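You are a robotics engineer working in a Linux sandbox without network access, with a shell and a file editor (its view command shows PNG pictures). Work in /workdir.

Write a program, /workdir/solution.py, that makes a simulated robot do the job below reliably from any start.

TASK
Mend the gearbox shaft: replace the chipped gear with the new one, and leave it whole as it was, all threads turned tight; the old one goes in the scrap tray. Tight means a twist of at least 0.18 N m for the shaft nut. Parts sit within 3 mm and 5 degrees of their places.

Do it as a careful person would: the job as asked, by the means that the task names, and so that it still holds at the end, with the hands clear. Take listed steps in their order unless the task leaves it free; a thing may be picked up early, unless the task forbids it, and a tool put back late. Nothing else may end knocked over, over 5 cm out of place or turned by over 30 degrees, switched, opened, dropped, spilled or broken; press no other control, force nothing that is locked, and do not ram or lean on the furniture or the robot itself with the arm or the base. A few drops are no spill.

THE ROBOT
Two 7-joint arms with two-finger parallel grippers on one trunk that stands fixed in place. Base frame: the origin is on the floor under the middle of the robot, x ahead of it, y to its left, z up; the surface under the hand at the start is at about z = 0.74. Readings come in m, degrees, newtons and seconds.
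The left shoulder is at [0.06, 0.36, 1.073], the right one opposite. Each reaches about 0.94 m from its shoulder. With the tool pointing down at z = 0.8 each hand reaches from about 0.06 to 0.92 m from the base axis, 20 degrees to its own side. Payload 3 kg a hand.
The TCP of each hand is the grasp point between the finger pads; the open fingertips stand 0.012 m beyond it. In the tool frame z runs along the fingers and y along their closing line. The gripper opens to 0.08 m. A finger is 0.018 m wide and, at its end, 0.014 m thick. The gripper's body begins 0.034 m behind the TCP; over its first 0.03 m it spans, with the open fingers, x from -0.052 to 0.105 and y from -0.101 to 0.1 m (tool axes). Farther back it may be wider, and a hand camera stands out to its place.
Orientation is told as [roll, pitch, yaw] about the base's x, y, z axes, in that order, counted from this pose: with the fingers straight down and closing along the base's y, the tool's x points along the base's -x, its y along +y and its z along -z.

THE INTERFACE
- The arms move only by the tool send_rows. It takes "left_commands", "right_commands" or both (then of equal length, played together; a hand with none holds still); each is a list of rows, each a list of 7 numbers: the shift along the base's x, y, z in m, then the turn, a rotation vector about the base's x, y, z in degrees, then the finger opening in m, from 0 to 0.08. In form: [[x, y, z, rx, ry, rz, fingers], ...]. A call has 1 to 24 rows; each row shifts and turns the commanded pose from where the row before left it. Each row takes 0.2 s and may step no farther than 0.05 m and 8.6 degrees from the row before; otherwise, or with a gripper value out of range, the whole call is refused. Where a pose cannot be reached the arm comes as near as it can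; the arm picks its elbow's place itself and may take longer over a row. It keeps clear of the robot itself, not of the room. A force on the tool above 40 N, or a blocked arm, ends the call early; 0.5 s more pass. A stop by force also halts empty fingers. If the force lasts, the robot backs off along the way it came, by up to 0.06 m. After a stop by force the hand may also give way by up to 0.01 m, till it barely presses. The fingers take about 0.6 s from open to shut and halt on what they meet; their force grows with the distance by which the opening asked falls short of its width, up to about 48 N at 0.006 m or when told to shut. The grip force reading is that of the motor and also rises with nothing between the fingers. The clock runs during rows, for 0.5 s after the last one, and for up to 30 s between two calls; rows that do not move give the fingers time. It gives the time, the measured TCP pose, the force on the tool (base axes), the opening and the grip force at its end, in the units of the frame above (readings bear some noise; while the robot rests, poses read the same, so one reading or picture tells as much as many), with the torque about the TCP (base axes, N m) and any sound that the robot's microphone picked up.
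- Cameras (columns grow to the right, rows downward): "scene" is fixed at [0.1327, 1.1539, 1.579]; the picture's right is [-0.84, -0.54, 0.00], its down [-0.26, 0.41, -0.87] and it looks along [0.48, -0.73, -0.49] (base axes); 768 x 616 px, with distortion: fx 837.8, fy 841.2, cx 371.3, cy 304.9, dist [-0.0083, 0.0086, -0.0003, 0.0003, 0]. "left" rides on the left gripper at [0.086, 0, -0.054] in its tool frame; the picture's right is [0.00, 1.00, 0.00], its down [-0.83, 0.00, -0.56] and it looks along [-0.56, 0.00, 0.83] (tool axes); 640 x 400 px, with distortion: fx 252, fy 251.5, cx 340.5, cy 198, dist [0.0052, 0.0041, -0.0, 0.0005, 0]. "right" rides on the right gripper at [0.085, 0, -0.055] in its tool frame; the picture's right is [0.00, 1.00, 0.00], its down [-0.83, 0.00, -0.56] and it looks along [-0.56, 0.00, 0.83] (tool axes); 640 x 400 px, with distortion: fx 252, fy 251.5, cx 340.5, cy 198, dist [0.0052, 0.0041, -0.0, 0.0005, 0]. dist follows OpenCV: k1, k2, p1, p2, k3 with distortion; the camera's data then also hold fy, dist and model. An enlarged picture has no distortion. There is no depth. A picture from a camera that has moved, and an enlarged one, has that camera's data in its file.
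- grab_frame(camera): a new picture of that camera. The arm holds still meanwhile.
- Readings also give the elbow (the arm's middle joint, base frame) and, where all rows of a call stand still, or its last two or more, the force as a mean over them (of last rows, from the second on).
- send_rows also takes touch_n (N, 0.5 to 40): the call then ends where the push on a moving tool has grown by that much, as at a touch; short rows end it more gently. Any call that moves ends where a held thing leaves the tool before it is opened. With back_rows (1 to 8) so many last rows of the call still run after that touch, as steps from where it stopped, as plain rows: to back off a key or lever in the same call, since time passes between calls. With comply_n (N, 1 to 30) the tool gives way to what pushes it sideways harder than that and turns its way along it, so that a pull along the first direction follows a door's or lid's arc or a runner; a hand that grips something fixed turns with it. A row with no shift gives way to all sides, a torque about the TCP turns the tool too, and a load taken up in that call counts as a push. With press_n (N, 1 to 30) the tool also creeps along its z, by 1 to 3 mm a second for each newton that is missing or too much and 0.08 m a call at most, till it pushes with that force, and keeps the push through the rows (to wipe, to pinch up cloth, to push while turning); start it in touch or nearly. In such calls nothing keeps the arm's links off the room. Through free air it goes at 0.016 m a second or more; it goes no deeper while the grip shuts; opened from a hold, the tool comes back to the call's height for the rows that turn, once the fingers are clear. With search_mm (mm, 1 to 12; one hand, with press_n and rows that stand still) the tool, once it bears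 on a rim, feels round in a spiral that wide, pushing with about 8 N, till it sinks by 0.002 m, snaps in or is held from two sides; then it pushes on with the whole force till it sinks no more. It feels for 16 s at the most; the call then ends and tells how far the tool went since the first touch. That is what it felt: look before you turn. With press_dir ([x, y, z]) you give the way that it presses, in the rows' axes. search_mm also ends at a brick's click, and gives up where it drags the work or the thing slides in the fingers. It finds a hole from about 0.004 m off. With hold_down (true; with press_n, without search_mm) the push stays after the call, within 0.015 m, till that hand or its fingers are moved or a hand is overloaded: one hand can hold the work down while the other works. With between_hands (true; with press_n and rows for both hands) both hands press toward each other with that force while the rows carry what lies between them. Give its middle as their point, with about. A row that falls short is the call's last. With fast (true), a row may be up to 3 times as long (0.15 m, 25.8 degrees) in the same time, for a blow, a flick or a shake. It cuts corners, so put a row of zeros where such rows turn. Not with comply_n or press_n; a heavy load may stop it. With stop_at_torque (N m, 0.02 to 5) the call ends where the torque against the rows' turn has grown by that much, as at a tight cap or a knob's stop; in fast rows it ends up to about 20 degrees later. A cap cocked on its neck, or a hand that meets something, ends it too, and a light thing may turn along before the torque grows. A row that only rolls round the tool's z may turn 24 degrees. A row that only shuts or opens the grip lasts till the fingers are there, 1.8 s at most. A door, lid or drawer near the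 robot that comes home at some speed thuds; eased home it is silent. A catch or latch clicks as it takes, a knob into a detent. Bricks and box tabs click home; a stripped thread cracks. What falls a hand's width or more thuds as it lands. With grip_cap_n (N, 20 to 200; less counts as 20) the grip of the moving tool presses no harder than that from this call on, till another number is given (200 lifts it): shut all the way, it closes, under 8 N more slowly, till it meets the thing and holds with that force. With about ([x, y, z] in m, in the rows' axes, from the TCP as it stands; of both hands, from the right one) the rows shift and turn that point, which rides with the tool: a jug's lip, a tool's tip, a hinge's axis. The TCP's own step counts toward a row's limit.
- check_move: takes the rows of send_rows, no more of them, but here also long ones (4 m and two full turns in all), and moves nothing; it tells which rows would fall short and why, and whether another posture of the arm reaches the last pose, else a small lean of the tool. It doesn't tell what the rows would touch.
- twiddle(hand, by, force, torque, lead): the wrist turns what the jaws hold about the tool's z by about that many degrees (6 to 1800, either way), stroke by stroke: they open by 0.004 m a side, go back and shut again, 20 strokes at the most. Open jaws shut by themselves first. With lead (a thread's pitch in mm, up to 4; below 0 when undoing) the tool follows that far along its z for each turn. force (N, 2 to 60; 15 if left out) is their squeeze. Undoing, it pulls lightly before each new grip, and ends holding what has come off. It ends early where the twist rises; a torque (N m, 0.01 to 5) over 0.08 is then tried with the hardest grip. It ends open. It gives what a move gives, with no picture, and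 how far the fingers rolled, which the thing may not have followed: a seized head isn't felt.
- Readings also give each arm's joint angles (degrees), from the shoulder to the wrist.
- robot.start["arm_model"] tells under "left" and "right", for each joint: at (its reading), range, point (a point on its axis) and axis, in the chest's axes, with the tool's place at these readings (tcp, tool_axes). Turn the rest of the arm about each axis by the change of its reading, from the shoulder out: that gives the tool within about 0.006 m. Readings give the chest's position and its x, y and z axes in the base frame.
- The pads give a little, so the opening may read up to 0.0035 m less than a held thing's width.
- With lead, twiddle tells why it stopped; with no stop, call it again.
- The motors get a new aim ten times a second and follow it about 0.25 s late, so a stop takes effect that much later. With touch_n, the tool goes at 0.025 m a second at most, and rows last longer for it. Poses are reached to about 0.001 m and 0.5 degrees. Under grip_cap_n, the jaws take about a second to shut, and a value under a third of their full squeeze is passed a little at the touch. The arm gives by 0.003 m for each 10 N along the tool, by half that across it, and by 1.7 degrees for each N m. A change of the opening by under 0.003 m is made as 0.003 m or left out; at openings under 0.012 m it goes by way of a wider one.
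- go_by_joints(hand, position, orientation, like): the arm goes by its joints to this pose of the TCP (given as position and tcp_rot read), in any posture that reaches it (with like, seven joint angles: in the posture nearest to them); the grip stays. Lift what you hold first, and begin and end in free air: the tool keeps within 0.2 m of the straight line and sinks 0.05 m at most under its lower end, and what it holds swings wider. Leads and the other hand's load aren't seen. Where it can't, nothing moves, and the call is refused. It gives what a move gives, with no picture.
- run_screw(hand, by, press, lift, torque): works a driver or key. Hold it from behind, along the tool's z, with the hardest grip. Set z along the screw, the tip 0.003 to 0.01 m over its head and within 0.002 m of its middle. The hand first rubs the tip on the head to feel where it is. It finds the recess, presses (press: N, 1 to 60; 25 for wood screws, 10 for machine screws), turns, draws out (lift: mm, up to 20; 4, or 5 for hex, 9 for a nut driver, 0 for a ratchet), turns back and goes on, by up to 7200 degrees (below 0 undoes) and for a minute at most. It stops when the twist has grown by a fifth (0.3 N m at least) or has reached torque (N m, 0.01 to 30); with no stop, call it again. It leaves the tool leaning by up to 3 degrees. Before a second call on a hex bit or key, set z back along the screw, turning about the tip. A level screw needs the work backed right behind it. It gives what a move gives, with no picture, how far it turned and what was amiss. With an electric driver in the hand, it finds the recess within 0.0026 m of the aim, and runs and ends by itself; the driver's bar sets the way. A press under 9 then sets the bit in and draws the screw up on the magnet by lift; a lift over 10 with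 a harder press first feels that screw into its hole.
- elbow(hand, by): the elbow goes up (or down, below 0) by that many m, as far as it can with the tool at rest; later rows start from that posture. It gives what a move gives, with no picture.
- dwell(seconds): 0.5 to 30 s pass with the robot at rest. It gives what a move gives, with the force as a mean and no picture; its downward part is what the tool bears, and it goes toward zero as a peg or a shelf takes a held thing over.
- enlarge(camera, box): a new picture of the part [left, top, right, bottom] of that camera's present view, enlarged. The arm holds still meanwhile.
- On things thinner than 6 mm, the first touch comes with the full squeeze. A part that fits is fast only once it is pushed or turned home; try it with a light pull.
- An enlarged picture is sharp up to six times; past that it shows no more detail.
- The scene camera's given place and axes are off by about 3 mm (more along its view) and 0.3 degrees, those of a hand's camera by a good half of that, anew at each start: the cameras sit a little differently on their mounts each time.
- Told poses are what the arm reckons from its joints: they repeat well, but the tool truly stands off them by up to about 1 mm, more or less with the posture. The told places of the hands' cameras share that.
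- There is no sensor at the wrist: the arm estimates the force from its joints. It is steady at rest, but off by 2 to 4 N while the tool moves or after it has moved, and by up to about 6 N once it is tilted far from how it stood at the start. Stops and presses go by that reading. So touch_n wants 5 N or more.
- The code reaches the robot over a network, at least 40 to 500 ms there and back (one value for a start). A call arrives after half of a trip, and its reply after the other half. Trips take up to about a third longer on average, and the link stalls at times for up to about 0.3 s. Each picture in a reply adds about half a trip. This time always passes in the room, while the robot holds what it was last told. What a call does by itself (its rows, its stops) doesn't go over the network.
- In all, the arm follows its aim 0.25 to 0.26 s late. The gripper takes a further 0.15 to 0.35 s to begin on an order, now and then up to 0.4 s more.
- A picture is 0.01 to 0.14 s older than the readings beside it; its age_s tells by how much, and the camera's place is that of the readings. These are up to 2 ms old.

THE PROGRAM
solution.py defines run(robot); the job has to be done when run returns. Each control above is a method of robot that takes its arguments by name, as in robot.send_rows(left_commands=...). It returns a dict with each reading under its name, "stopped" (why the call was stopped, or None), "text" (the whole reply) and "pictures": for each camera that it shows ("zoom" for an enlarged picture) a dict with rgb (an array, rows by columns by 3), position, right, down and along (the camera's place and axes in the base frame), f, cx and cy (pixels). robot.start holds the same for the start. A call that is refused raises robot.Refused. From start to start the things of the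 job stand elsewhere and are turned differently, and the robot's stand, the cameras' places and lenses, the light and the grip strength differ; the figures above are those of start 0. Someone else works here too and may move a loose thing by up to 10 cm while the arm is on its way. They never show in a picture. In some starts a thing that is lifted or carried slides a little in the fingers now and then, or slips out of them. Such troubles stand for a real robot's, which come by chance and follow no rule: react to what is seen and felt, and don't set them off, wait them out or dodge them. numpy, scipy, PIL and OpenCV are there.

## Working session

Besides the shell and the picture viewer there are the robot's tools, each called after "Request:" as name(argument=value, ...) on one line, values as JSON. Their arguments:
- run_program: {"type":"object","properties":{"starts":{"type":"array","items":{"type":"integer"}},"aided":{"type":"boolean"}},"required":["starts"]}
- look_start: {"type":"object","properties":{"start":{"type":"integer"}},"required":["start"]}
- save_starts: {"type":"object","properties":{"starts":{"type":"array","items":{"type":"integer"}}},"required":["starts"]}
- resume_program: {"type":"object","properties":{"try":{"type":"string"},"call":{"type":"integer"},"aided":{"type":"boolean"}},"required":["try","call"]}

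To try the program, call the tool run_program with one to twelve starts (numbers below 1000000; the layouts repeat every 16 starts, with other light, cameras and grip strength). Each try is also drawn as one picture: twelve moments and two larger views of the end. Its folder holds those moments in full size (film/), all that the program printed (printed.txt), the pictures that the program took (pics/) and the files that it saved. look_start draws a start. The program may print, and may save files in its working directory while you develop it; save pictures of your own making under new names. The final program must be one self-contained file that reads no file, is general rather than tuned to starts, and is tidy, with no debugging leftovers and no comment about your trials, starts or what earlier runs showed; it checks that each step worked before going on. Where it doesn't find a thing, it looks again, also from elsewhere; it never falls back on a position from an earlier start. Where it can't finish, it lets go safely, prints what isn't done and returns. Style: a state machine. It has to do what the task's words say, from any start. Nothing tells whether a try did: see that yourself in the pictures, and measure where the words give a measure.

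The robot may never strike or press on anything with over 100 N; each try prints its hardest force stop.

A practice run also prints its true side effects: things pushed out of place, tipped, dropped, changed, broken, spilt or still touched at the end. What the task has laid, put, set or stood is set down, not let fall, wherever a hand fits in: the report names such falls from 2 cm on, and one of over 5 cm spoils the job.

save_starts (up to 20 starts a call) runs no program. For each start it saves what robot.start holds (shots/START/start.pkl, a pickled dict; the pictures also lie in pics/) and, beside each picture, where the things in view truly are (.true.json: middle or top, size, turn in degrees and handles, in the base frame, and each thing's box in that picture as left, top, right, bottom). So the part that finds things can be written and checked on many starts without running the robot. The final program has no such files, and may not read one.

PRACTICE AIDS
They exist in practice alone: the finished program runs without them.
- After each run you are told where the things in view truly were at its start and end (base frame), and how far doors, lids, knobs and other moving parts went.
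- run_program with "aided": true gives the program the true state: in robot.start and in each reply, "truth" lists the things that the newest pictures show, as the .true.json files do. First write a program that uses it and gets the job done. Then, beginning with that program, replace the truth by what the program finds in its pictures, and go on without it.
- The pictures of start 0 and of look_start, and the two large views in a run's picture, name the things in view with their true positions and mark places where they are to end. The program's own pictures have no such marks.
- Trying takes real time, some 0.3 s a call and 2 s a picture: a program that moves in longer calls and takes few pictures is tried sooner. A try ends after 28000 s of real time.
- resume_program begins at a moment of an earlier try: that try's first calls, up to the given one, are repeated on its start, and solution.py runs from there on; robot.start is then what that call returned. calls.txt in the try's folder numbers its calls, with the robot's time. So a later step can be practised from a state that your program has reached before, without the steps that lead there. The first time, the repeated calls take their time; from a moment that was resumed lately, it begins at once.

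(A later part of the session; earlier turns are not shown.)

```bash
cd /workdir && cat src/30_kin.py src/35_arm.py
```

```text
# ---------------------------------------------------------------------------------- planning

class Kinematics:
    """One arm's joints and the room that its links take, for many poses at once."""

    def __init__(self, start, hand):
        model, chest = start["arm_model"][hand], np.array(start["chest position"])
        self.side = 1 if hand == "left" else -1
        self.zero = np.array(model["at"])
        self.low, self.high = np.array(model["range"]).T + [[3], [-3]]
        self.low[3] = 38    # the elbow stays a little bent
        self.points = np.array(model["point"]) + chest
        self.axes = np.array(model["axis"]) / norm(np.array(model["axis"]))[:, None]
        self.tcp, self.tool = np.array(model["tcp"]) + chest, np.array(model["tool_axes"]).T
        self.shoulder = self.points[0]
        self.links, self.centres, self.radii = (np.array(column) for column in zip(*self.hull()))

    def hull(self):
        """Balls that cover forearm, wrist and gripper body: link, centre, radius."""
        wrist, along = self.points[5], self.tool[:, 2]
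        inward = -self.side * self.axes[5]
        back = self.axes[4] * np.sign(self.axes[4] @ (self.points[3] - wrist))
        last = self.tcp - 0.207 * along
        balls = [(3, self.points[3], 0.1), (5, wrist, 0.055), (5, (wrist + last) / 2, 0.055),
                 (5, last + 0.012 * along, 0.052), (5, last - 0.035 * along, 0.052)]
        balls += [(4, wrist + a * inward + b * back, r) for a, b, r in (
            (0.05, 0, 0.056), (0.08, 0, 0.053), (0.085, 0.05, 0.04), (0.08, 0.1, 0.036),
            (0.06, 0.15, 0.04), (0.02, 0.2, 0.06), (0, 0.26, 0.06))]
        body = [((0, 0, -0.125), 0.046), ((0, 0, -0.155), 0.046), ((0, 0.07, -0.125), 0.024),
                ((0, -0.07, -0.125), 0.024), ((0.093, 0, -0.064), 0.021), ((0.06, 0, -0.078), 0.012),
                ((-0.039, 0, -0.066), 0.019), ((-0.039, 0, -0.085), 0.019)]
        body += [((0, y, -0.053), 0.0195) for y in np.linspace(-0.085, 0.085, 9)]
        body += [((0, y, -0.08), 0.025) for y in np.linspace(-0.08, 0.08, 7)]
        return balls + [(6, self.tcp + self.tool @ centre, r) for centre, r in body]

    def bearing(self, position):
        return bearing_of(position - self.shoulder)

    def reach(self, position):
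        return norm((position - self.shoulder)[..., :2])

    def frames(self, joints):
        """How each link is turned and shifted from where the model has it."""
        turns, shifts = [np.tile(np.eye(3), (len(joints), 1, 1))], [np.zeros((len(joints), 3))]
        for point, axis, angle in zip(self.points, self.axes, (joints - self.zero).T):
            step = turn(axis, angle)
            shifts.append(shifts[-1] + np.einsum("nij,nj->ni", turns[-1], point - step @ point))
            turns.append(turns[-1] @ step)
        return np.stack(turns[1:], 1), np.stack(shifts[1:], 1)

    def solve(self, positions, attitudes, joints):
        """Postures near the given ones for these poses, and which poses are reached."""
        for _ in range(25):
            turns, shifts = self.frames(joints)
            tcp = turns[:, 6] @ self.tcp + shifts[:, 6]
            twist = Rotation.from_matrix(attitudes @ (turns[:, 6] @ self.tool).transpose(0, 2, 1)).as_rotvec()
            error = np.c_[positions - tcp, 0.2 * twist]
            axes = np.einsum("nkij,kj->nki", turns, self.axes)
            levers = tcp[:, None] - np.einsum("nkij,kj->nki", turns, self.points) - shifts
            jacobian = np.concatenate([np.cross(axes, levers), 0.2 * axes], 2)
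            for _ in range(2):
                damped = jacobian.transpose(0, 2, 1) @ jacobian + 1e-4 * np.eye(6)
                step = np.degrees(jacobian @ np.linalg.solve(damped, error[..., None]))[..., 0]
                at_end = (joints <= self.low) & (step < 0) | (joints >= self.high) & (step > 0)
                jacobian = jacobian * ~at_end[..., None]
            step *= 15 / np.maximum(abs(step).max(1, keepdims=True), 15)
            joints = np.clip(joints + step, self.low, self.high)
        return joints, norm(error) < 0.0005

    def room(self, positions, azimuths, tilts, opening, posts):
        """For each pose, the least gap to the posts (x, y, radius, top); -1 where it is out of reach."""
        attitudes, bearings = attitude(azimuths, tilts), self.bearing(positions)
        seeds = np.tile([0.0, 60, 0, 80, 0, 20, 0], (len(positions), 1))
        seeds[:, 0], seeds[:, 6] = -self.side * bearings, self.side * (azimuths - bearings) - 180
        fingers = np.array([(0, side * (opening / 2 + out), z, r) for side in (1, -1) for out, z, r in (
            (0.006, 0.003, 0.01), (0.01, -0.012, 0.012), (0.014, -0.026, 0.014))])
        gap = self.gap(positions[:, None] + fingers[:, :3] @ attitudes.transpose(0, 2, 1), fingers[:, 3], posts)
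        joints, reached = self.solve(positions, attitudes, seeds)
        # The arm eases its last joint away from its end by swinging the elbow, so allow for both.
        eased = joints + np.clip(-152 - joints[:, 6:], 0, 25) * [0.2, 0, -0.5, 0, -0.9, 0, 1]
        for posture in joints, self.solve(positions, attitudes, eased)[0]:
            turns, shifts = self.frames(posture)
            balls = np.einsum("nkij,kj->nki", turns[:, self.links], self.centres) + shifts[:, self.links]
            gap = np.minimum(gap, self.gap(balls, self.radii, posts))
            gap = np.minimum(gap, (balls[..., 2] - self.radii - TABLE)[:, self.links < 6].min(1))
        return np.where(reached, gap, -1.0)

    @staticmethod
    def gap(balls, radii, posts):
        least = np.full(len(balls), 1.0)
        for x, y, radius, top in posts:
            aside = np.maximum(np.hypot(balls[..., 0] - x, balls[..., 1] - y) - radius, 0)
            least = np.minimum(least, (np.hypot(aside, np.maximum(balls[..., 2] - top, 0)) - radii).min(1))
        return least


# ------------------------------------------------------------------------------------ moving

class Setback(Exception):
    """A step did not work."""


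class Arm:
    """One arm with its camera. Its aim is a position, an azimuth and a tilt; see attitude()."""
    CRUISE = TABLE + 0.2    # what the hand holds passes over the shaft

    def __init__(self, robot, hand):
        self.robot, self.hand = robot, hand
        self.model = Kinematics(robot.start, hand)
        self.side = self.model.side
        self.read(robot.start)
        self.aim, self.aim_axes = self.position, self.axes
        self.azimuth, self.tilt, self.jaws = 180.0 * self.side, 0.0, 0.08
        self.lens = View(robot.start["pictures"][hand])
        self.mount = self.axes.T @ (self.lens.eye - self.position), self.axes.T @ self.lens.axes
        self.mount_error = np.zeros(3)
        self.home = at_height(self.model.shoulder + 0.63 * heading(5.0 * self.side), TABLE + 0.36)

    def read(self, reply):
        self.position = np.array(reply[f"{self.hand}_position"])
        self.axes = Rotation.from_euler("xyz", reply[f"{self.hand}_tcp_rot"], degrees=True).as_matrix() @ FINGERS_DOWN
        self.force = np.array(reply[f"{self.hand}_ft_force"])
        self.twist = reply[f"{self.hand}_wrist_torque"][2]
        self.opening = reply[f"{self.hand}_opening"]
        self.joints = reply[f"{self.hand}_joint angles"]

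    def follow(self, path, **options):
        """Play waypoints (position, azimuth, tilt, jaws), one a row. False if the robot stopped short."""
        for first in range(0, len(path), 24):
            rows, leg = [], path[first:first + 24]
            for position, azimuth, tilt, jaws in leg:
                axes = attitude(azimuth, tilt)
                rotation = Rotation.from_matrix(axes @ self.aim_axes.T).as_rotvec(degrees=True)
                rows.append([float(v) for v in (*(position - self.aim), *rotation, min(jaws, 0.08))])
                self.aim, self.aim_axes = position, axes
            reply = self.robot.send_rows(**{f"{self.hand}_commands": rows}, **options)
            self.read(reply)
            _, self.azimuth, self.tilt, self.jaws = leg[-1]
            if reply["stopped"] or "out of reach" in reply["text"]:
                self.take_stand(leg[len(leg) // 2][1])
                return False
        return True

    def take_stand(self, rough_azimuth):
        """Count the next row from where the tool has really got to."""
        self.aim = self.position
        if self.askew():
            self.azimuth = rough_azimuth + wrap(bearing_of(self.axes[:, 0]) - rough_azimuth)
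            self.tilt, self.aim_axes = np.degrees(np.arcsin(self.axes[2, 0])), self.axes

    def askew(self):
        return np.abs(self.axes - self.aim_axes).max() > 0.017

    def arc(self, start, end, step=0.035):
        """The waypoints from one to another, on an arc about the shoulder."""
        first, last = (np.r_[self.model.bearing(p), self.model.reach(p), p[2], a, t] for p, a, t, _ in (start, end))
        count = int(max(norm(end[0] - start[0]) / step, norm((last - first)[3:]) / 7)) + 1
        return [(at_height(self.model.shoulder + reach * heading(bearing), z), azimuth, tilt, end[3])
                for bearing, reach, z, azimuth, tilt in np.linspace(first, last, count + 1)[1:]]

    @property
    def waypoint(self):
        return self.aim, self.azimuth, self.tilt, self.jaws

    def move(self, position=None, azimuth=None, tilt=None, jaws=None, step=0.035, **options):
        goal = [now if new is None else new for now, new in zip(self.waypoint, (position, azimuth, tilt, jaws))]
        return self.follow(self.arc(self.waypoint, goal, step), **options)

    def to_height(self, z, **options):
        return self.move(at_height(self.aim, z), **options)

    def travel(self, position, azimuth, tilt, jaws=None):
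        """Rise clear of everything and go to the position, or to cruising height above it."""
        goal = at_height(position, max(position[2], self.CRUISE))
        if self.aim[2] < self.CRUISE - 0.015 and not self.to_height(self.CRUISE):
            raise Setback("the hand could not rise")
        for _ in range(2):
            if tilt > self.tilt + 5 and abs(azimuth - self.azimuth) > 100:     # it would lean backward on the way
                self.move(azimuth=azimuth + 60 * np.sign(self.azimuth - azimuth))
            if self.move(goal, azimuth, tilt, jaws) and abs(self.joints[2]) < 100:
                return self.settle(goal, 0.0025)
            self.unwind()
        raise Setback("the arm stopped on its way")

    def unwind(self):
        """Go home by the joints, into the plain posture."""
        self.to_height(self.home[2])
        like = [-5.0 * self.side, 13.0, 0.0, 100.0, 0.0, 67.0, -135.0]
        self.read(self.robot.go_by_joints(hand=self.hand, position=self.home.tolist(), like=like,
                                          orientation=[0.0, 0.0, -130.0 * self.side]))
        self.take_stand(50.0 * self.side)

    def feel_down(self, z, force=8, step=0.003):
        """Sink to the height or until something holds the tool up; returns how far above it that is."""
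        stop = None
        while not self.to_height(z, step=step, touch_n=force):
            if self.position[2] < z + 0.006 or stop is not None and stop - self.position[2] < 0.001:
                break
            stop = self.position[2]
        return self.position[2] - z

    def settle(self, place, tolerance=0.0008):
        """In free air, take out what the tool still stands off the place."""
        azimuth, tilt = self.azimuth, self.tilt
        if norm(place - self.position) > tolerance or self.askew():
            self.take_stand(azimuth)
            self.move(place, azimuth, tilt)

    def is_held_back(self, shift):
        """Try a small shift, there and back, to feel whether what the hand holds is caught."""
        before = self.position
        self.move(self.aim + shift)
        went = (self.position - before) @ shift / (shift @ shift)
        self.move(self.aim - shift)
        return went < 0.7

    def let_go(self, jaws):
        """Open the fingers, after taking off any push up or down."""
        easy = at_height(self.aim, self.position[2])
        self.follow([(easy, self.azimuth, self.tilt, opening) for opening in (self.jaws, jaws)])

    def roll(self, angle, rise, jaws):
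        """Waypoints that set the jaws and then turn the upright tool about itself."""
        shares = np.linspace(0, 1, int(abs(angle) / 22) + 2)
        return [(self.aim + share * rise * UP, self.azimuth + share * angle, 0.0, jaws) for share in shares]

    def rest(self):
        if norm(self.aim - self.home) > 0.01:
            self.travel(self.home, 50.0 * self.side, 0.0)

    def overlook(self, point):
        """Bring the camera high above a point of the table; it looks straight down at all but the nearest."""
        bearing, distance = self.model.bearing(point), self.model.reach(point)
        reach = np.interp(distance, (0.55, 0.72, 0.82), (0.63, 0.68, 0.78))
        tilt = np.interp(distance, (0.4, 0.72), (0.0, 34.0))
        place = at_height(self.model.shoulder + reach * heading(bearing), TABLE + 0.32)
        self.travel(place, bearing + 10 * self.side, tilt, 0.08)

    def frame(self):
        self.lens = View(self.robot.grab_frame(camera=self.hand)["pictures"][self.hand], self.axes @ self.mount_error)
        return self.lens

    def look(self, centre, radius):
        """An enlarged picture of a level circle."""
        lens = copy.copy(self.lens)
        lens.eye, lens.axes = self.position + self.axes @ (self.mount[0] + self.mount_error), self.axes @ self.mount[1]
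        pixels = lens.project(centre + radius * heading(np.arange(0, 360, 15.0)))
        low = np.clip(pixels.min(0), 0, lens.size - 60)
        high = np.clip(pixels.max(0), low + 50, lens.size)
        reply = self.robot.enlarge(camera=self.hand, box=[int(v) for v in (*low, *high)])
        return View(reply["pictures"]["zoom"], self.axes @ self.mount_error, lens.gain)
```

```bash
cd /workdir && sed -n 1,400p src/40_job.py
```

```text
# ----------------------------------------------------------------------------------- the job

LEAN = 42.0             # the gripper's body passes beside the shaft at this tilt
TILTS = tuple(np.arange(0.0, 49, 3.0))
PITCH = 0.0015
BARE_SEAT = 0.069       # height of what stays on the shaft
SAFE_GAP = 0.011
SPACING = 0.105         # between parts on the table
TIGHT = 0.35            # N m, well over the 0.18 asked for, as the reading is rough


@dataclass
class Grip:
    arm: Arm
    azimuth: float
    tilt: float
    offset: np.ndarray      # from the middle of the part's top to the TCP
    merit: float = 0.0


class Job:
    """Each state is a method that does one step, checks it, and returns the name of the next state."""
    STATES = ("survey", "sight", "choose", "search", "unscrew", "pull_off", "park", "scrap", "fetch", "drag",
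              "slide_on", "press", "screw", "recover", "give_up", "finish")

    def __init__(self, robot):
        self.robot = robot
        self.arms = [Arm(robot, "left"), Arm(robot, "right")]
        self.main = None        # the arm that works at the shaft
        self.parts = make_parts()
        self.nut, self.bearing, self.hub, self.small, self.spacer, self.old, self.new = self.parts
        self.part = None        # the one that the present state deals with
        self.held = None        # its Grip, while it is in a hand
        self.table = self.tray = self.shaft = self.spline_yaw = None
        self.tight = False
        self.setbacks = 0

    def run(self):
        state = "survey"
        while state:
            try:
                state = getattr(self, state)()
            except (Setback, self.robot.Refused) as trouble:
                print(f"{state}: {trouble}")
                self.setbacks += 1
                if state in ("give_up", "finish"):
                    return
                state = "recover" if self.setbacks < 15 and self.tray is not None else "give_up"

    # ---- what is where

    def seat(self, part):
        return at_height(self.shaft, TABLE + part.seat)

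    def seated(self, part):
        return part.place == "shaft" and part.top[2] - self.seat(part)[2] < 0.002

    def stack_top(self):
        """The top of what is on the shaft under the present part."""
        tops = [p.top[2] for p in self.parts if p.place == "shaft" and p is not self.part]
        return at_height(self.shaft, max(tops + [TABLE + BARE_SEAT]))

    @property
    def work_azimuth(self):
        return self.main.model.bearing(self.shaft) + 10 * self.main.side

    @property
    def work_tilt(self):
        return 0.0 if self.part in (self.nut, self.bearing) else LEAN

    def posts(self):
        """Everything that stands in the way of the present part, as upright cylinders."""
        x, y, _ = self.shaft
        posts = [(x, y, r, TABLE + h) for r, h in ((0.008, 0.163), (0.012, 0.147), (0.03, 0.069), (0.036, 0.049))]
        posts += [(x + dx, y + dy, 0.012, TABLE + 0.008)
                  for dx in np.linspace(-0.045, 0.045, 5) for dy in np.linspace(-0.05, 0.05, 5)]
        posts += [(*p.top[:2], p.width / 2, p.top[2]) for p in self.parts
                  if p is not self.part and p.place in ("shaft", "table", "tray")]
        for a, b in zip(self.tray, np.roll(self.tray, 1, axis=0)):
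            posts += [(*p[:2], 0.004, p[2]) for p in np.linspace(a, b, 12)]
        return posts + self.table.posts()

    def use(self, arm):
        for other in self.arms:
            if other is not arm:
                other.rest()
        return arm

    def overlook(self, point):
        near = self.main and self.main.model.reach(point) < 0.87
        arm = self.use(self.main if near else min(self.arms, key=lambda a: a.model.reach(point)))
        arm.overlook(point)
        return arm

    def tiles(self, first):
        """Places from which the whole table is seen closely, beginning with the given one."""
        rest = grid((0.66, -0.6), (0.9, 0.81), 0.2, TABLE).reshape(-1, 3)
        rest = [p for p in rest if self.table.bare[norm(self.table.points - p) < 0.08].any()]
        return [at_height(first, TABLE)] + sorted(rest, key=lambda p: norm(p - first))

    def locate_tray(self, near):
        for tile in self.tiles(near):
            corners = find_tray(self.overlook(tile).frame(), tile)
            if corners is not None and norm((corners.mean(0) - tile)[:2]) > 0.04:
                corners = find_tray(self.overlook(corners.mean(0)).frame(), tile)
            if corners is not None:
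                self.tray = corners
                return
        raise Setback("the scrap tray is not to be seen")

    def note(self, view, seen):
        """Record a sighting of the present part."""
        self.part.top = seen.top
        self.part.yaw = hub_yaw(view, seen.top) if self.part is self.hub else seen.yaw

    def look_at_shaft(self):
        """See the height and turn of the present part, one of the upper ones on the shaft."""
        arm, part = self.use(self.main), self.part
        arm.travel(self.shaft - 0.022 * heading(self.work_azimuth), self.work_azimuth, LEAN, 0.08)
        top = at_height(self.shaft, part.top[2])
        view = arm.look(top, 0.05)
        seen = fit_outline(view, part.rims, top, 0.005, (0.0, -0.005, 0.005))
        if seen.support < 0.4:
            raise Setback(f"the {part.name} is not seen on the shaft")
        self.note(view, seen)

    def feel_shaft(self):
        """Sink the fingertips beside the shaft onto the stack; True if the present part is on it."""
        arm, part = self.use(self.main), self.part
        under = self.stack_top()[2]
        arm.travel(self.shaft - 0.004 * heading(self.work_azimuth), self.work_azimuth, LEAN,
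                   0.022 if part is self.nut else 0.028)
        rise = arm.feel_down(under + 0.015 - 0.003) - 0.003
        arm.to_height(arm.CRUISE, step=0.015)
        if rise > 0.005:
            part.place, part.top = "shaft", at_height(self.shaft, under + rise)
        return rise > 0.005

    def look_on_table(self, arm, near):
        """Look closely for the present part near that place, lying on the table or on something."""
        part, view = self.part, arm.look(near, 0.055)
        doubt = 0.025 * (view.eye[2] - near[2])
        seen = fit_outline(view, part.rims, near, 0.02, (0.0, doubt, -doubt))
        raised = seen.top[2] - TABLE - part.height
        if seen.support < 0.4 or seen.weakest < 0.15 or not -0.003 - doubt < raised < 0.035:
            return False
        if part in (self.old, self.new) and is_rusty(view, seen.top) != (part is self.old):
            return False
        if raised < 0.001 + doubt / 2:
            seen.top = view.onto(seen.top, TABLE + part.height)
        self.note(view, seen)
        return True

    def look_in_hand(self):
        """Check that the part is still held, and see how it sits in the fingers now."""
        arm, part = self.held.arm, self.part
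        self.check_hold()
        view = arm.look(arm.position - self.held.offset, 0.042)
        seen = fit_outline(view, part.rims, arm.position - self.held.offset, 0.007, (0.0, 0.003, -0.003, -0.006),
                           yaw=arm.azimuth + 90 if part is self.nut else None,
                           hinge=arm.axes[:, 1] * (part in (self.nut, self.bearing)))
        if seen.support > 0.4 and abs((seen.top - arm.position) @ arm.axes[:, 1]) < 0.004:
            self.note(view, seen)
            self.held.offset = arm.position - seen.top

    def check_hold(self):
        if not -0.009 < self.held.arm.opening - self.part.width < 0.004:
            raise Setback(f"the {self.part.name} is not in the fingers")

    # ---- planning

    def best_grip(self, top, uses, phase=None, opening=None, hook=0, least=SAFE_GAP):
        """The roomiest way to have the fingers at the present part when its top is there, or None.

        uses holds pairs of an arm and its allowed tilts. phase fixes the azimuth to a sixth of a turn.
        With hook (1 or -1), that finger's tip is in the bore.
        """
        best, posts = None, self.posts()
        for arm, tilts in uses:
            bearing = arm.model.bearing(top)
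            swings = np.arange(-20.0, 121, 10)
            if phase is not None:
                swings = wrap(arm.side * (phase - bearing), 60) + np.arange(0, 121, 60)
            swing, tilt = (a.ravel() for a in np.meshgrid(swings, tilts))
            azimuth = bearing + arm.side * swing
            offset = self.part.grip_offset(azimuth, tilt)
            if hook:
                offset = -0.002 * UP - attitude(azimuth, tilt) @ [-0.004, hook * 0.047, 0.01]
            room = arm.model.room(top + offset, azimuth, tilt, opening or self.part.gape, posts)
            merit = np.where(room > least, np.minimum(room, 0.025) - 5e-5 * abs(swing - 10), -1)
            if phase is not None and self.part is self.hub:     # its three keys go back as they were if they can
                merit += 0.03 * ((room > least) & (abs(wrap(azimuth - phase, 120)) < 1))
            i = merit.argmax()
            if merit[i] > (best.merit if best else -1):
                best = Grip(arm, azimuth[i], tilt[i], offset[i], merit[i])
        return best

    def tray_grip(self, uses):
        top = at_height(self.tray.mean(0), TABLE + 0.004 + self.part.height)
        return top, self.best_grip(top, uses, opening=self.part.width + 0.006, least=0.003)

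    def final_hold(self):
        """The arm and tilt with which the present part gets to where it belongs."""
        if self.part is not self.old:
            return self.main, self.work_tilt
        _, grip = self.tray_grip([(arm, TILTS) for arm in self.arms])
        if not grip:
            raise Setback("the scrap tray is out of reach")
        return grip.arm, grip.tilt

    def free_spot(self, then=None):
        """A place for the held part, where an arm and tilt named by then can take it up again.

        Parts that come off first go farthest, so that none is carried over another.
        """
        part, held = self.part, self.held
        spots = grid((0.5, -0.8), (1.0, 0.8), 0.015, TABLE + part.height).reshape(-1, 3)
        spots = spots[self.table.margin(spots) > 0.06]
        others = [(p.top, SPACING) for p in self.parts if p.place == "table"]
        for centre, distance in others + [(self.shaft, 0.15), (self.tray.mean(0), 0.145)]:
            spots = spots[norm((spots - centre)[:, :2]) > distance]
        posts = self.posts()
        for arm, tilt in [(held.arm, held.tilt)] + ([then] if then else []):
            if len(spots):
                azimuths, tilts = arm.model.bearing(spots) + 10 * arm.side, np.full(len(spots), tilt)
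                places = spots + part.grip_offset(azimuths, tilts)
                spots = spots[arm.model.room(places, azimuths, tilts, part.gape, posts) > SAFE_GAP + 0.004]
        if not len(spots):
            raise Setback(f"there is no room to set the {part.name} down")
        between_arms = self.main.side * (spots - self.shaft)[:, 1] < 0
        unwanted = ~between_arms if then else between_arms | (norm(spots - self.new.top) < 0.16)
        unwanted |= held.arm.model.reach(spots) > 0.79
        spots = spots[np.argsort(norm(spots - self.shaft) + 0.3 * unwanted)]
        for _ in range(sum(p.place == "shaft" for p in self.parts[:5]) * (self.old.place == "shaft")):
            farther = spots[norm(spots - spots[0]) > SPACING]
            spots = farther if len(farther) else spots
        return spots[0]

    # ---- handling

    def grasp(self, grip, top):
        """Sink round the present part from above and shut the fingers on it."""
        arm, part, place = grip.arm, self.part, top + grip.offset
        arm.move(at_height(place, arm.aim[2]), grip.azimuth, grip.tilt, min(arm.jaws, part.gape))
        if arm.feel_down(place[2], step=0.005) > 0.004:
            raise Setback(f"the fingers met something above the {part.name}")
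        arm.settle(place)
        arm.move(jaws=0.0)
        part.place, self.held = "hand", grip
        self.check_hold()

    def carry(self, top, azimuth):
        """Bring the held part's top to that place, keeping as low as the things on the way allow."""
        held, arm, posts = self.held, self.held.arm, self.posts()
        held.offset = turn(UP, azimuth - arm.azimuth) @ held.offset
        goal = (top + held.offset, azimuth, held.tilt, 0.0)
        way = [arm.waypoint] + arm.arc(arm.waypoint, (at_height(goal[0], arm.aim[2]), *goal[1:]), 0.025)
        levels = np.linspace(arm.CRUISE, TABLE + 0.06, 8)
        places, azimuths, tilts = (np.array(column) for column in zip(
            *((at_height(place, z), a, t) for z in levels[1:] for place, a, t, _ in way)))
        room = np.minimum(arm.model.room(places, azimuths, tilts, self.part.width, posts),
                          arm.model.gap((places - held.offset)[:, None], self.part.width / 2, posts))
        heights = levels[(room > 0.02).reshape(-1, len(way)).cumprod(0).sum(0)]
        steps = np.arange(len(way))
        heights = (heights - 0.035 * abs(steps[:, None] - steps)).max(1)
        way = [(at_height(place, z), *rest) for (place, *rest), z in zip(way, heights)]
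        arrived = arm.follow(arm.arc(arm.waypoint, way[0]) + way[1:] + arm.arc(way[-1], goal, 0.02))
        self.check_hold()
        if not arrived:
            raise Setback(f"the {self.part.name} has not got to its place")

    def set_down(self, top, azimuth, play=0.02):
        arm, part = self.held.arm, self.part
        self.carry(top + 0.035 * UP, azimuth)
        self.look_in_hand()
        goal = top + self.held.offset
        arm.settle(at_height(goal, arm.position[2]), 0.002)
        gap = arm.feel_down(goal[2] - 0.006, step=0.004) - 0.006
        self.check_hold()
        if gap > 0.006:
            raise Setback(f"something is in the way under the {part.name}")
        arm.let_go(part.width + play)
        part.place, part.top, self.held = "table", top, None
        arm.to_height(arm.CRUISE)

    def set_aside(self, then=None):
        spot = self.free_spot(then)
        self.set_down(spot, self.held.arm.model.bearing(spot) + 10 * self.held.arm.side)

    def stroke(self, way):
        """The longest turn by whole flats of the nut that the wrist has room for."""
        middle = self.main.model.bearing(self.shaft) + 135 * self.main.side
        return way * 60 * ((way * (middle - self.main.azimuth) + 150) // 60)

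    def grasp_nut(self, way):
        """Take the nut on the shaft from above, with the wrist wound back for turning it that way."""
        arm = self.main
        azimuth = self.work_azimuth + wrap(self.nut.yaw + 90 - self.work_azimuth, 60)
        arm.travel(self.shaft, azimuth, 0.0, self.nut.gape)
        arm.follow(arm.roll(self.stroke(-way), 0.0, self.nut.gape))
        grip = Grip(arm, arm.azimuth, 0.0, self.nut.grip_offset(arm.azimuth, 0.0))
        self.grasp(grip, at_height(self.shaft, self.nut.top[2]))

    def regrip_nut(self, way):
        arm = self.main
        height = max(self.nut.top[2], self.seat(self.nut)[2]) + self.nut.grip_offset(0.0, 0.0)[2]
        turn_back = arm.roll(self.stroke(-way), 0.0, arm.jaws)
        arm.follow([(at_height(self.shaft, height), *rest) for _, *rest in turn_back])
        arm.move(jaws=0.0)
        self.check_hold()

    # ---- states

    def survey(self):
        """Map the table and find the shaft and the tray."""
        views = [View(picture) for picture in self.robot.start["pictures"].values()]
        for x in (0.78, 0.66):
            views += [self.overlook(np.array([x, y, TABLE])).frame() for y in (-0.15, 0.5)]
            for plate in Table(views).plates():
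                arm, top = self.overlook(plate), plate + self.bearing.seat * UP
                seen = fit_outline(arm.look(top, 0.06), self.bearing.rims[:1], top, 0.035)
                if seen.support > 0.4:
                    self.shaft, self.table = seen.top, Table(views + [arm.frame()])
                    self.locate_tray(np.array([x, -0.15, TABLE]))
                    self.table.clear(self.shaft, 0.085)
                    self.table.clear(self.tray.mean(0), 0.1)
                    self.main = min(self.arms, key=lambda a: a.model.reach(self.shaft))
                    return "sight"
        raise Setback("the shaft is not to be seen")

    def sight(self):
        """See the bearing from several sides: that gives the shaft's axis and the camera's true place."""
        arm, rows, sightings = self.use(self.main), [], []
        for swing, tilt in ((200, 0.0), (110, 0.0), (20, 0.0), (0, LEAN)):
            arm.travel(self.shaft, self.work_azimuth + swing * arm.side, tilt, 0.08)
            seen = fit_outline(arm.look(self.shaft, 0.04), self.bearing.rims[:1], self.shaft)
            if seen.support > 0.3:
                weight = 2 if tilt else 1
                rows.append(weight * np.c_[np.eye(3), -arm.axes])
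                sightings.append(weight * (seen.top - arm.axes @ arm.mount_error))
        if len(rows) < 3:
            raise Setback("the bearing is not clearly seen")
        rows.append([[0, 0, 1, 0, 0, 0]])
        sightings.append([TABLE + self.bearing.seat])
        solution = np.linalg.lstsq(np.vstack(rows), np.concatenate(sightings), rcond=None)[0]
        self.shaft, arm.mount_error = solution[:3], solution[3:]
        for part in self.parts:
            part.top = self.seat(part)
        return "choose"

    def choose(self):
        """Decide from where the parts are what comes next."""
        for self.part in self.parts:
            if self.part.place == "unknown":
                return "search"
        if self.old.place != "tray":
            self.part = next(p for p in self.parts if p.place in ("hand", "shaft") or p is self.old)
            if self.part.place == "shaft":
                return "unscrew" if self.part is self.nut else "pull_off"
            if self.part.place == "hand":
                return "scrap" if self.part is self.old else "park"
            return "fetch"
        for self.part in (self.new, self.spacer, self.small, self.hub, self.bearing, self.nut):
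            if self.part.place != "shaft":
                return "slide_on" if self.part.place == "hand" else "fetch"
            if self.part is self.nut and not self.tight:
                return "screw"
            if not self.seated(self.part):
                return {self.bearing: "press", self.nut: "unscrew"}.get(self.part, "pull_off")
        return "finish"

    def search(self):
        """Find the present part on the table or in the tray."""
        part = self.part
        alike = [p.top for p in self.parts if p is not part and p.rims == part.rims and p.place != "unknown"]
        for tile in self.tiles(part.top):
            arm, near = self.overlook(tile), tile + (part.height + 0.01) * UP
            view, tried = arm.look(near, 0.155), alike + [self.stack_top()]
            for _ in range(3):
                guess = fit_outline(view, part.rims, near, 0.12, (-0.01, 0.0, 0.01), avoid=tried)
                tried.append(guess.top)
                if guess.support > 0.2 and self.look_on_table(arm, view.onto(guess.top, near[2])):
                    inside = cv2.pointPolygonTest(np.float32(self.tray[:, :2]), part.top[:2], True) > 0.02
                    part.place = "tray" if part is self.old and inside else "table"
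                    self.table.clear(part.top, 0.045)
                    return "choose"
        print(f"the {part.name} is not to be found")
        return "give_up"

    def unscrew(self):
        """Turn the nut stroke by stroke until a light pull lifts it."""
        arm, nut, self.tight = self.main, self.nut, False
        self.look_at_shaft()
        self.grasp_nut(1)
        for _ in range(20):
            angle = self.stroke(1)
            if not arm.follow(arm.roll(angle, PITCH * angle / 360, 0.0)[1:]):
                raise Setback("the nut does not turn")
            nut.top = nut.top + PITCH * angle / 360 * UP
            before = arm.position[2]
```

```bash
cd /workdir && sed -n '401,$p' src/40_job.py; cat dev/hooks.py; cat build.sh
```

```text
            arm.to_height(before + 0.004)
            self.check_hold()
            if arm.position[2] - before > 0.003 and arm.to_height(arm.CRUISE - 0.01, step=0.005, touch_n=12):
                self.check_hold()
                return "choose"
            arm.let_go(0.046)
            self.regrip_nut(1)
        raise Setback("the nut does not come off")

    def pull_off(self):
        """Draw the topmost part up off the shaft."""
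        arm, part = self.use(self.main), self.part
        if part is self.hub and self.spline_yaw is None:
            self.look_at_shaft()
            self.spline_yaw = part.yaw
        azimuth, tilt = self.work_azimuth, self.work_tilt
        grip = Grip(arm, azimuth, tilt, part.grip_offset(azimuth, tilt))
        arm.travel(self.shaft + grip.offset, azimuth, tilt, part.width + 0.009 if part is self.bearing else part.gape)
        self.grasp(grip, self.seat(part) if self.seated(part) else part.top)
        if part is self.bearing:    # turning it to and fro eases its press fit
            for swing in (70, 0):
                arm.move(arm.aim + 0.011 * UP, azimuth + swing * arm.side, touch_n=33)
        for _ in range(3):
            self.check_hold()
            if arm.to_height(arm.CRUISE, step=0.005, touch_n=25):
                self.check_hold()
                return "choose"
        raise Setback(f"the {part.name} sticks on the shaft")

    def park(self):
        self.set_aside()
        return "choose"

    def scrap(self):
        """Set the chipped gear into the tray, or down where it can be taken so that it gets there."""
        top, grip = self.tray_grip([(self.held.arm, [self.held.tilt])])
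        if grip:
            self.set_down(top, grip.azimuth, 0.006)
            self.locate_tray(top)
            return "search"
        self.set_aside(self.final_hold())
        return "choose"

    def fetch(self):
        """Pick the present part up from the table, by way of a handier place if need be."""
        part, then = self.part, self.final_hold()
        for _ in range(3):
            flats = part.yaw + 90 if part is self.nut else None
            splines = self.work_azimuth + part.yaw - self.spline_yaw if part is self.hub else flats
            direct = self.best_grip(part.top, [(then[0], then[1:])], splines)
            grip = direct or self.best_grip(part.top, [(arm, TILTS) for arm in self.arms], flats)
            if not grip:
                return "drag"
            if self.approach(grip):
                break
        self.grasp(grip, part.top)
        if not direct:
            self.set_aside(then)
        return "choose"

    def approach(self, grip):
        """Hover over the present part and look at it. True if it lies as the grip was planned for."""
        arm, part = self.use(grip.arm), self.part
        hover, expected, yaw = part.top + grip.offset + 0.04 * UP, part.top, part.yaw
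        if norm(arm.aim - hover) > 0.03 or abs(arm.azimuth - grip.azimuth) > 15:
            arm.travel(hover, grip.azimuth, grip.tilt, 0.08)
        arm.move(hover, grip.azimuth, grip.tilt, step=0.025)
        if not self.look_on_table(arm, part.top):
            raise Setback(f"the {part.name} is not where it was")
        turned = part in (self.nut, self.hub) and abs(wrap(part.yaw - yaw, 60)) > 2
        return norm(part.top - expected) < 0.004 and not turned

    def drag(self):
        """Hook a fingertip into the bore and draw the part to where the fingers get round it."""
        part, posts = self.part, self.posts()
        hooks = [self.best_grip(part.top, [(arm, TILTS) for arm in self.arms], opening=0.08, hook=side, least=0.005)
                 for side in (1, -1)]
        if not any(hooks):
            raise Setback(f"the {part.name} is out of reach")
        grip = max(filter(None, hooks), key=lambda g: g.merit)
        arm = grip.arm
        self.approach(grip)
        place = part.top + grip.offset
        ways = heading(np.arange(0, 360, 20.0))[:, None] * np.linspace(0.01, 0.07, 7)[:, None]
        ends = (at_height(part.top, TABLE) + ways).reshape(-1, 3)
        clear = Kinematics.gap(ends[:, None], part.width / 2, posts)
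        room = arm.model.room(place + ways.reshape(-1, 3), np.full(len(ends), grip.azimuth),
                              np.full(len(ends), grip.tilt), 0.08, posts)
        passable = ((room > 0.004) & (clear > min(0, clear[::7].max() - 0.004))).reshape(ways.shape[:2]).cumprod(1)
        merit = np.minimum(np.minimum(clear, self.table.margin(ends) - 0.02), 0.06) - 0.3 * abs(arm.model.reach(ends) - 0.75)
        if not passable.any():
            raise Setback(f"the {part.name} is hemmed in")
        way = ways.reshape(-1, 3)[(merit + passable.ravel()).argmax()]
        arm.settle(at_height(place, arm.position[2]))
        arm.feel_down(place[2] - 0.001)
        arm.move(arm.aim + way, step=0.005, touch_n=12)
        part.top = at_height(arm.position - grip.offset, TABLE + part.height) - 0.05 * way
        arm.move(arm.aim - 0.05 * way)
        arm.to_height(arm.CRUISE)
        self.setbacks += 1
        return "fetch"

    def slide_on(self):
        """Lower the held part over the shaft as far as it slides."""
        arm, part = self.main, self.part
        azimuth = self.work_azimuth
        self.carry(at_height(self.shaft, arm.CRUISE - self.held.offset[2]), azimuth)
        if part is self.nut:
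            self.held.offset = turn(UP, self.stroke(1)) @ self.held.offset
            arm.follow(arm.roll(self.stroke(1), 0.0, 0.0))
        stand = {self.bearing: 0.0115, self.nut: 0.0105}.get(part, 0.0)
        for _ in range(4):
            arm.to_height(TABLE + 0.169 + part.height + self.held.offset[2], step=0.005)
            self.look_in_hand()
            twist = wrap(self.spline_yaw - part.yaw, 60) if part is self.hub else 0.0
            self.held.offset = turn(UP, twist) @ self.held.offset
            goal = self.seat(part) + self.held.offset + stand * UP
            arm.move(arm.aim + at_height(goal - arm.position, 0), arm.azimuth + twist)
            gap = arm.feel_down(goal[2] - 0.004) - 0.004
            self.check_hold()
            if gap < 0.002 and (part is not self.nut or arm.is_held_back(0.004 * arm.axes[:, 1])):
                break
        else:
            raise Setback(f"the {part.name} does not go onto the shaft")
        part.top = arm.position - self.held.offset
        if part is self.nut:
            return "screw"
        arm.let_go(part.gape)
        part.place, self.held = "shaft", None
        arm.to_height(arm.CRUISE, step=0.015)
        return "choose"

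    def press(self):
        """Push the bearing home with the fingertips, one on each side of the thread."""
        arm = self.main
        arm.travel(self.shaft, self.work_azimuth + 20 * arm.side, 0.0, 0.022)
        arm.to_height(self.seat(self.bearing)[2] + 0.012 - 0.019, step=0.003, touch_n=33)
        arm.to_height(arm.CRUISE, step=0.015)
        self.bearing.top = self.seat(self.bearing) + 0.003 * UP
        self.look_at_shaft()
        if not self.seated(self.bearing):
            raise Setback("the bearing is not home")
        return "choose"

    def screw(self):
        """Run the nut down and turn it tight."""
        arm, nut = self.main, self.nut
        if nut.place == "shaft":
            self.look_at_shaft()
            self.grasp_nut(-1)
        arm.to_height(arm.position[2] - 0.0015)
        for _ in range(22):
            angle, idle = self.stroke(-1), arm.twist
            ran = arm.follow(arm.roll(angle, PITCH * angle / 360, 0.0)[1:], stop_at_torque=TIGHT)
            self.check_hold()
            for _ in range(0 if ran else 6):
                if arm.twist - idle < TIGHT + 0.15:
                    arm.move(azimuth=arm.azimuth - 0.8)
            nut.top, loaded = nut.top + PITCH * angle / 360 * ran * UP, arm.twist
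            arm.let_go(0.046)
            if not ran and loaded - arm.twist > TIGHT:
                break
            self.regrip_nut(-1)
        else:
            raise Setback("the nut does not come tight")
        nut.place, self.held, self.tight = "shaft", None, True
        arm.to_height(arm.CRUISE, step=0.015)
        self.look_at_shaft()
        if not self.seated(nut):
            raise Setback("the nut is tight but not down")
        return "choose"

    def recover(self):
        """Free the hand and find out where the present part is."""
        part = self.part
        if part is None:
            return "sight"
        if self.held and self.held.arm.opening > part.width - 0.009:
            arm = self.held.arm
            if arm.to_height(arm.CRUISE, step=0.005, touch_n=12):
                self.set_aside()
                return "choose"
        if self.held:
            part.top = self.held.arm.position
        for arm in self.arms:
            if arm.aim[2] < arm.CRUISE + 0.01:
                arm.let_go(part.gape)
                arm.to_height(arm.CRUISE, step=0.01)
        part.place, self.held = "unknown", None
        if norm((part.top - self.shaft)[:2]) < 0.05:
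            self.feel_shaft()
        return "choose"

    def give_up(self):
        """Put down what is held and tell what is left to do."""
        undone = [f"the {p.name} is not in its place" for p in self.parts
                  if p is not self.old and (p.top is None or not self.seated(p))]
        undone += ["the chipped gear is not in the scrap tray"] * (self.old.place != "tray")
        undone += ["the nut has not been tightened"] * (not self.tight)
        print("Not done: " + "; ".join(undone))
        if self.held:
            self.held.arm.feel_down(TABLE + 0.014, step=0.005)
            self.held.arm.let_go(self.part.gape)
        return "finish"

    def finish(self):
        for arm in self.arms:
            arm.rest()


def run(robot):
    Job(robot).run()


# ======================= development hooks =======================
import time as _time
np.set_printoptions(precision=4, suppress=True, linewidth=200)
_T = {}; _clock = [0.0]; _n = [0]; _p = [0, 0]; _log = open('log.txt', 'w')
def LOG(*a): print(f'[{_n[0]} {_clock[0]:.0f}]', *a, file=_log, flush=True)
class _Spy:
    def __init__(s, r): s.r = r; s.start = r.start; s.Refused = r.Refused; s.truth(r.start)
    def truth(s, o):
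        for t in o.get('truth') or []:
            if 'centre' in t and not (t['name'] in ('synchro hub', 'brass synchro ring') and .78 < t['centre'][2] < .81 and t['tilt'] == 0 and 'large gear' in _T and np.hypot(*(np.array(t['centre']) - _T['large gear']['centre'])[:2]) < .005):
                _T[t['name'].replace('black ', '')] = dict(t, n=_n[0])
    def __getattr__(s, name):
        def call(**k):
            o = getattr(s.r, name)(**k); _n[0] += 1; _clock[0] = o.get('clock', _clock[0])
            if name in ('enlarge', 'grab_frame'): s.truth(o); _p[0] += 1; _p[1] = _p[0]
            for h in ('left', 'right'):
                if h + '_commands' in k or k.get('hand') == h:
                    extra = [l[:130] for l in o['text'].split('\n') if not l.startswith(('left_', 'right_', 'chest', 'clock')) and 'joints allow' not in l and 'stops so far' not in l]
                    rows = np.array(k.get(h + '_commands', [[0] * 7]))
                    LOG('   .', h[0], len(rows), 'd', (rows[:, :3].sum(0) * 1000).round(1), rows[:, 5].sum().round(), 'p', np.array(o[h + '_position']), 'f', o[h + '_ft_force'], 'tz', o[h + '_wrist_torque'][2], 'o', o[h + '_opening'], o[h + '_grasp_force'], 'q', np.round(o[h + '_joint angles']).astype(int), *(['!!'] + extra if extra else []))
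            return o
        return call
_fit = fit_outline
_J = [None, None]
def fit_outline(view, rims, top, *a, **k):
    s = _fit(view, rims, top, *a, **k); name = _J[0].part.name if _J[0].part else 'ball bearing'; t = _T.get(name); e = ''
    if t and t['n'] == _n[0]: e = f"ERR {((s.top - [*t['centre'][:2], t['foot_top_z'][1]]) * 1000).round(1)} yaw {t['yaw']} tilt {t['tilt']}"
    LOG(f' fit #{_p[1]}', name, s.top, 'moved', ((s.top - top) * 1000).round(1), f'yaw {s.yaw:.1f} lean {s.lean:.1f} sup {s.support:.2f}/{s.weakest:.2f}', e)
    with open('fits.txt', 'a') as f: print(repr(dict(k=_p[1], name=name, eye=view.eye.tolist(), top=top.tolist(), a=[np.array(x).tolist() for x in a], truth=t if t and t['n'] == _n[0] else None, state=_J[1], held=bool(_J[0].held))), file=f)
    return s
def _wrap(name):
    f = getattr(Job, name)
    def g(self, *a, **k):
        _J[:] = self, name; LOG('STATE', name, self.part.name if self.part else '')
        if name not in ('choose', 'survey'): _dump(self, name)
        try: return f(self, *a, **k)
        except Setback as e: LOG('SETBACK', e); raise
        finally:
            if name == 'sight': LOG(' shaft', self.shaft, 'mount', self.main.mount_error * 1000, self.main.hand)
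    setattr(Job, name, g)
for _s in Job.STATES: _wrap(_s)
_run = run
def run(robot):
    t = _time.time()
    try: (_resume if _RESUME else _run)(_Spy(robot))
    finally: print(f'calls {_n[0]} sim {_clock[0]:.0f} real {_time.time() - t:.0f}')
import pickle as _pk, io as _io, zlib as _zl, base64 as _b64
class _P(_pk.Pickler):
    def persistent_id(s, o):
        if isinstance(o, _Spy): return 'robot'
        if isinstance(o, type) and globals().get(o.__name__) is o and o.__name__ != 'Rotation': return o.__name__
class _U(_pk.Unpickler):
    def persistent_load(s, k): return s.robot if k == 'robot' else globals()[k]
def _dump(job, name):
    for a in job.arms: a.lens = copy.copy(a.lens); a.lens.rgb = None
    b = _io.BytesIO(); _P(b).dump(job.__dict__)
    with open('states.txt', 'a') as f: print(_n[0], name, job.part.name.replace(' ', '_') if job.part else '-', _b64.b64encode(_zl.compress(b.getvalue())).decode(), file=f)
_RESUME = None
def _resume(robot):
    n, name, _, blob = _RESUME.split(); _n[0] = int(n)
    u = _U(_io.BytesIO(_zl.decompress(_b64.b64decode(blob)))); u.robot = robot; old = u.load()
    init = Arm.__init__; Arm.__init__ = lambda *a: None
    job = Job(robot); Arm.__init__ = init
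    job.__dict__.update(old)
    for p, q in zip(job.parts, make_parts()):
        for k, v in q.__dict__.items():
            if k not in p.__dict__ or k in ('width', 'height', 'seat', 'tips', 'rims'): setattr(p, k, v)
    for a in job.arms:
        a.read(robot.start)
        if not hasattr(a, 'home'): a.home = at_height(a.model.shoulder + 0.58 * heading(18.0 * a.side), TABLE + 0.36); a.lens.gain = 1.0
    Job.survey = lambda self: name
    job.run()
#!/bin/bash
cd /workdir; cat src/*.py > solution.py; for f in "$@"; do cat dev/$f.py >> solution.py; done; python dev/lint.py; python -m py_compile solution.py && wc -l solution.py
```

```bash
cd /workdir && ls; ls tries 2>/dev/null | tail -30; cat dev/common.py dev/ed.py dev/lg.sh dev/sb.sh dev/rs.sh dev/pv.py dev/qs.py; nproc; free -g
```

```text
__pycache__
build.sh
dev
pics
runs
shots
solution.py
src
src_026
start0
v
import glob,json,pickle,os,sys,re
def load(upto=99):
    g={}
    exec(compile(''.join(open(f).read() for f in sorted(glob.glob('/workdir/src/*.py')) if int(os.path.basename(f)[:2])<=upto),'sol','exec'),sys.modules['__main__'].__dict__)
import numpy as np,cv2
np.set_printoptions(precision=4,suppress=True,linewidth=200)
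def pic(f):
    f=f.replace('.png','')
    d=json.load(open(f+'.json'));d['rgb']=cv2.imread(f+'.png')[...,::-1];return d
def start(n): return pickle.load(open(f'/workdir/shots/{n}/start.pkl','rb'))
def sheet(ims,cols,out='v/a.png',labels=None):
    ims=[np.ascontiguousarray(np.clip(i,0,255).astype(np.uint8)) for i in ims]
    ims=[np.ascontiguousarray(np.dstack([i]*3)) if i.ndim==2 else i for i in ims]
    if labels:
        for i,l in zip(ims,labels):cv2.putText(i,str(l),(3,14),0,.45,(255,255,0),1)
    h=max(i.shape[0] for i in ims);w=max(i.shape[1] for i in ims);ims=[np.pad(i,((0,h-i.shape[0]+2),(0,w-i.shape[1]+2),(0,0))) for i in ims]
    while len(ims)%cols:ims.append(ims[0]*0)
    cv2.imwrite(out,np.vstack([np.hstack(ims[i:i+cols]) for i in range(0,len(ims),cols)])[...,::-1])
def rdir(r):
    a,_,b=str(r).partition('.');return sorted(glob.glob(f'/workdir/runs/{int(a):03d}_start{b or "*"}'))[0]
def picfile(r,k):
    fs=sorted((f for f in glob.glob(rdir(r)+'/pics/*.png') if not os.path.basename(f).startswith('000')),key=lambda f:int(os.path.basename(f).split('_')[0]))
    return fs[k-1]
def mount(r):
    m=re.search(r'mount \[(.*?)\]',open(rdir(r)+'/log.txt').read());return np.array(m.group(1).split(),float)/1000
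CAM=np.array([[0,1,0],[-.8267,0,-.5626],[-.5626,0,.8267]])
def RV(r,k,m=None):
    v=sys.modules['__main__'].View(pic(picfile(r,k)));v.eye=v.eye+v.axes@CAM@(mount(m or r));return v
def job_at(r,call):
    import io,zlib,base64
    G=sys.modules['__main__'].__dict__
    class U(pickle.Unpickler):
        def persistent_load(s,k):return None if k=='robot' else G[k]
    l=[l for l in open(rdir(r)+'/states.txt') if l.startswith(f'{call} ')][0]
    j=G['Job'].__new__(G['Job']);j.__dict__.update(U(io.BytesIO(zlib.decompress(base64.b64decode(l.split()[3])))).load());return j
def ed(f,*pairs):
    import glob
    p=glob.glob(f'/workdir/src/{f}*')[0] if isinstance(f,int) else f;s=open(p).read()
    for a,b in zip(pairs[::2],pairs[1::2]):
        assert s.count(a)>=1,('missing',a)
        assert s.count(a)==1,('many',a)
        s=s.replace(a,b)
    open(p,'w').write(s)
def sub(f,name,new):
    "replace a whole def (method or function)"
    import glob,re
    p=glob.glob(f'/workdir/src/{f}*')[0];s=open(p).read()
    m=re.search(r'^( *)def '+name+r'\(.*\n(?:(?:\1 +.*)?\n)*',s,re.M);assert m,name
    tail=m.group(0)[len(m.group(0).rstrip('\n')):]
    open(p,'w').write(s[:m.start()]+(new.strip('\n')+tail if new.strip() else '')+s[m.end():])
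#!/bin/bash
# lg.sh RUN : short log ; lg.sh RUN a b : full log of calls a..b
IFS=. read a b <<< "$1"; d=$(ls -d /workdir/runs/$(printf %03d $a)_start${b:-*} | head -1)
if [ -z "$2" ]; then grep -vE "^\[[0-9 ]*\]    \. [^!]*$|STATE choose" $d/log.txt | sed -E 's/\] +fit/] fit/; s/ +/ /g; s/ f \[.*!!/ !!/' | cut -c1-190
else awk -v a=$2 -v b=$3 '{n=substr($1,2)+0} n>=a&&n<=b' $d/log.txt | grep -v "STATE choose" | sed -E 's/ +/ /g; s/, / /g' | cut -c1-${4:-220}; fi
#!/bin/bash
# sb.sh RUN PATTERN before after [nth] : log round a setback
IFS=. read a b <<< "$1"; d=$(ls -d /workdir/runs/$(printf %03d $a)_start${b:-*} | head -1)
n=$(grep -n "SETBACK.*$2" $d/log.txt | sed -n "${5:-1}p" | cut -d: -f1); echo "== $1"
sed -n "$((n-$3)),$((n+$4))p" $d/log.txt | grep -v "STATE choose" | sed -E 's/ +/ /g; s/, / /g; s/\[ /[/g; s/ \((left|right) hand\)//; s/the force on the tool changed by as much as was asked/TOUCH/; s/; the commanded pose.*//' | cut -c1-${W:-250}
#!/bin/bash
# rs.sh RUN : list states ; rs.sh RUN CALL [extra dev files]: build for resuming there
IFS=. read a b <<< "$1"; d=$(ls -d /workdir/runs/$(printf %03d $a)_start${b:-*} | head -1)
if [ -z "$2" ]; then cut -d' ' -f1-3 $d/states.txt | awk '!(s[$2 $3]++>2)' | tr '\n' ';'; echo; exit; fi
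c=$2; shift; shift
/workdir/build.sh hooks "$@"; echo "_RESUME = '$(grep "^$c " $d/states.txt | head -1)'" >> /workdir/solution.py; echo $(basename $d) $(grep "^$c " $d/states.txt | head -1 | cut -d' ' -f1-3)
# pv.py cols width RUN:k,k,k ...
import sys;sys.path.insert(0,'/workdir/dev')
from common import *
if os.path.exists('/workdir/v/b.png'):os.remove('/workdir/v/b.png')
cols,w=int(sys.argv[1]),int(sys.argv[2]);ims=[];L=[]
for a in sys.argv[3:]:
    r,ks=a.split(':')
    for k in ks.split(','):
        f=sorted(glob.glob(rdir(r)+'/film/*'))[int(k[1:])] if k[0]=='f' else picfile(r,int(k))
        im=cv2.imread(f)[...,::-1];ims.append(cv2.resize(im,(w,im.shape[0]*w//im.shape[1]),interpolation=cv2.INTER_AREA));L.append(r+':'+k)
sheet(ims,cols,'/workdir/v/b.png',L)
import re,glob,sys,numpy as np
for d in sorted(sum((glob.glob(f'/workdir/runs/{int(r):03d}_*') for r in sys.argv[1:]),[])):
    out=[]
    for h in 'lr':
        A=np.array([m.split() for m in re.findall(r'^\[\d+ \d+\]    \. '+h+r' .* q \[([-\d ]+)\]',open(d+'/log.txt').read(),re.M)],int)
        if len(A):out.append(h+' '+' '.join(f'{a}..{b}' for a,b in zip(A.min(0),A.max(0))))
    print(d.split('/')[-1],*out,sep=' | ')
2
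               total        used        free      shared  buff/cache   available
Mem:               3           0           3           0           0           3
Swap:              0           0           0
```

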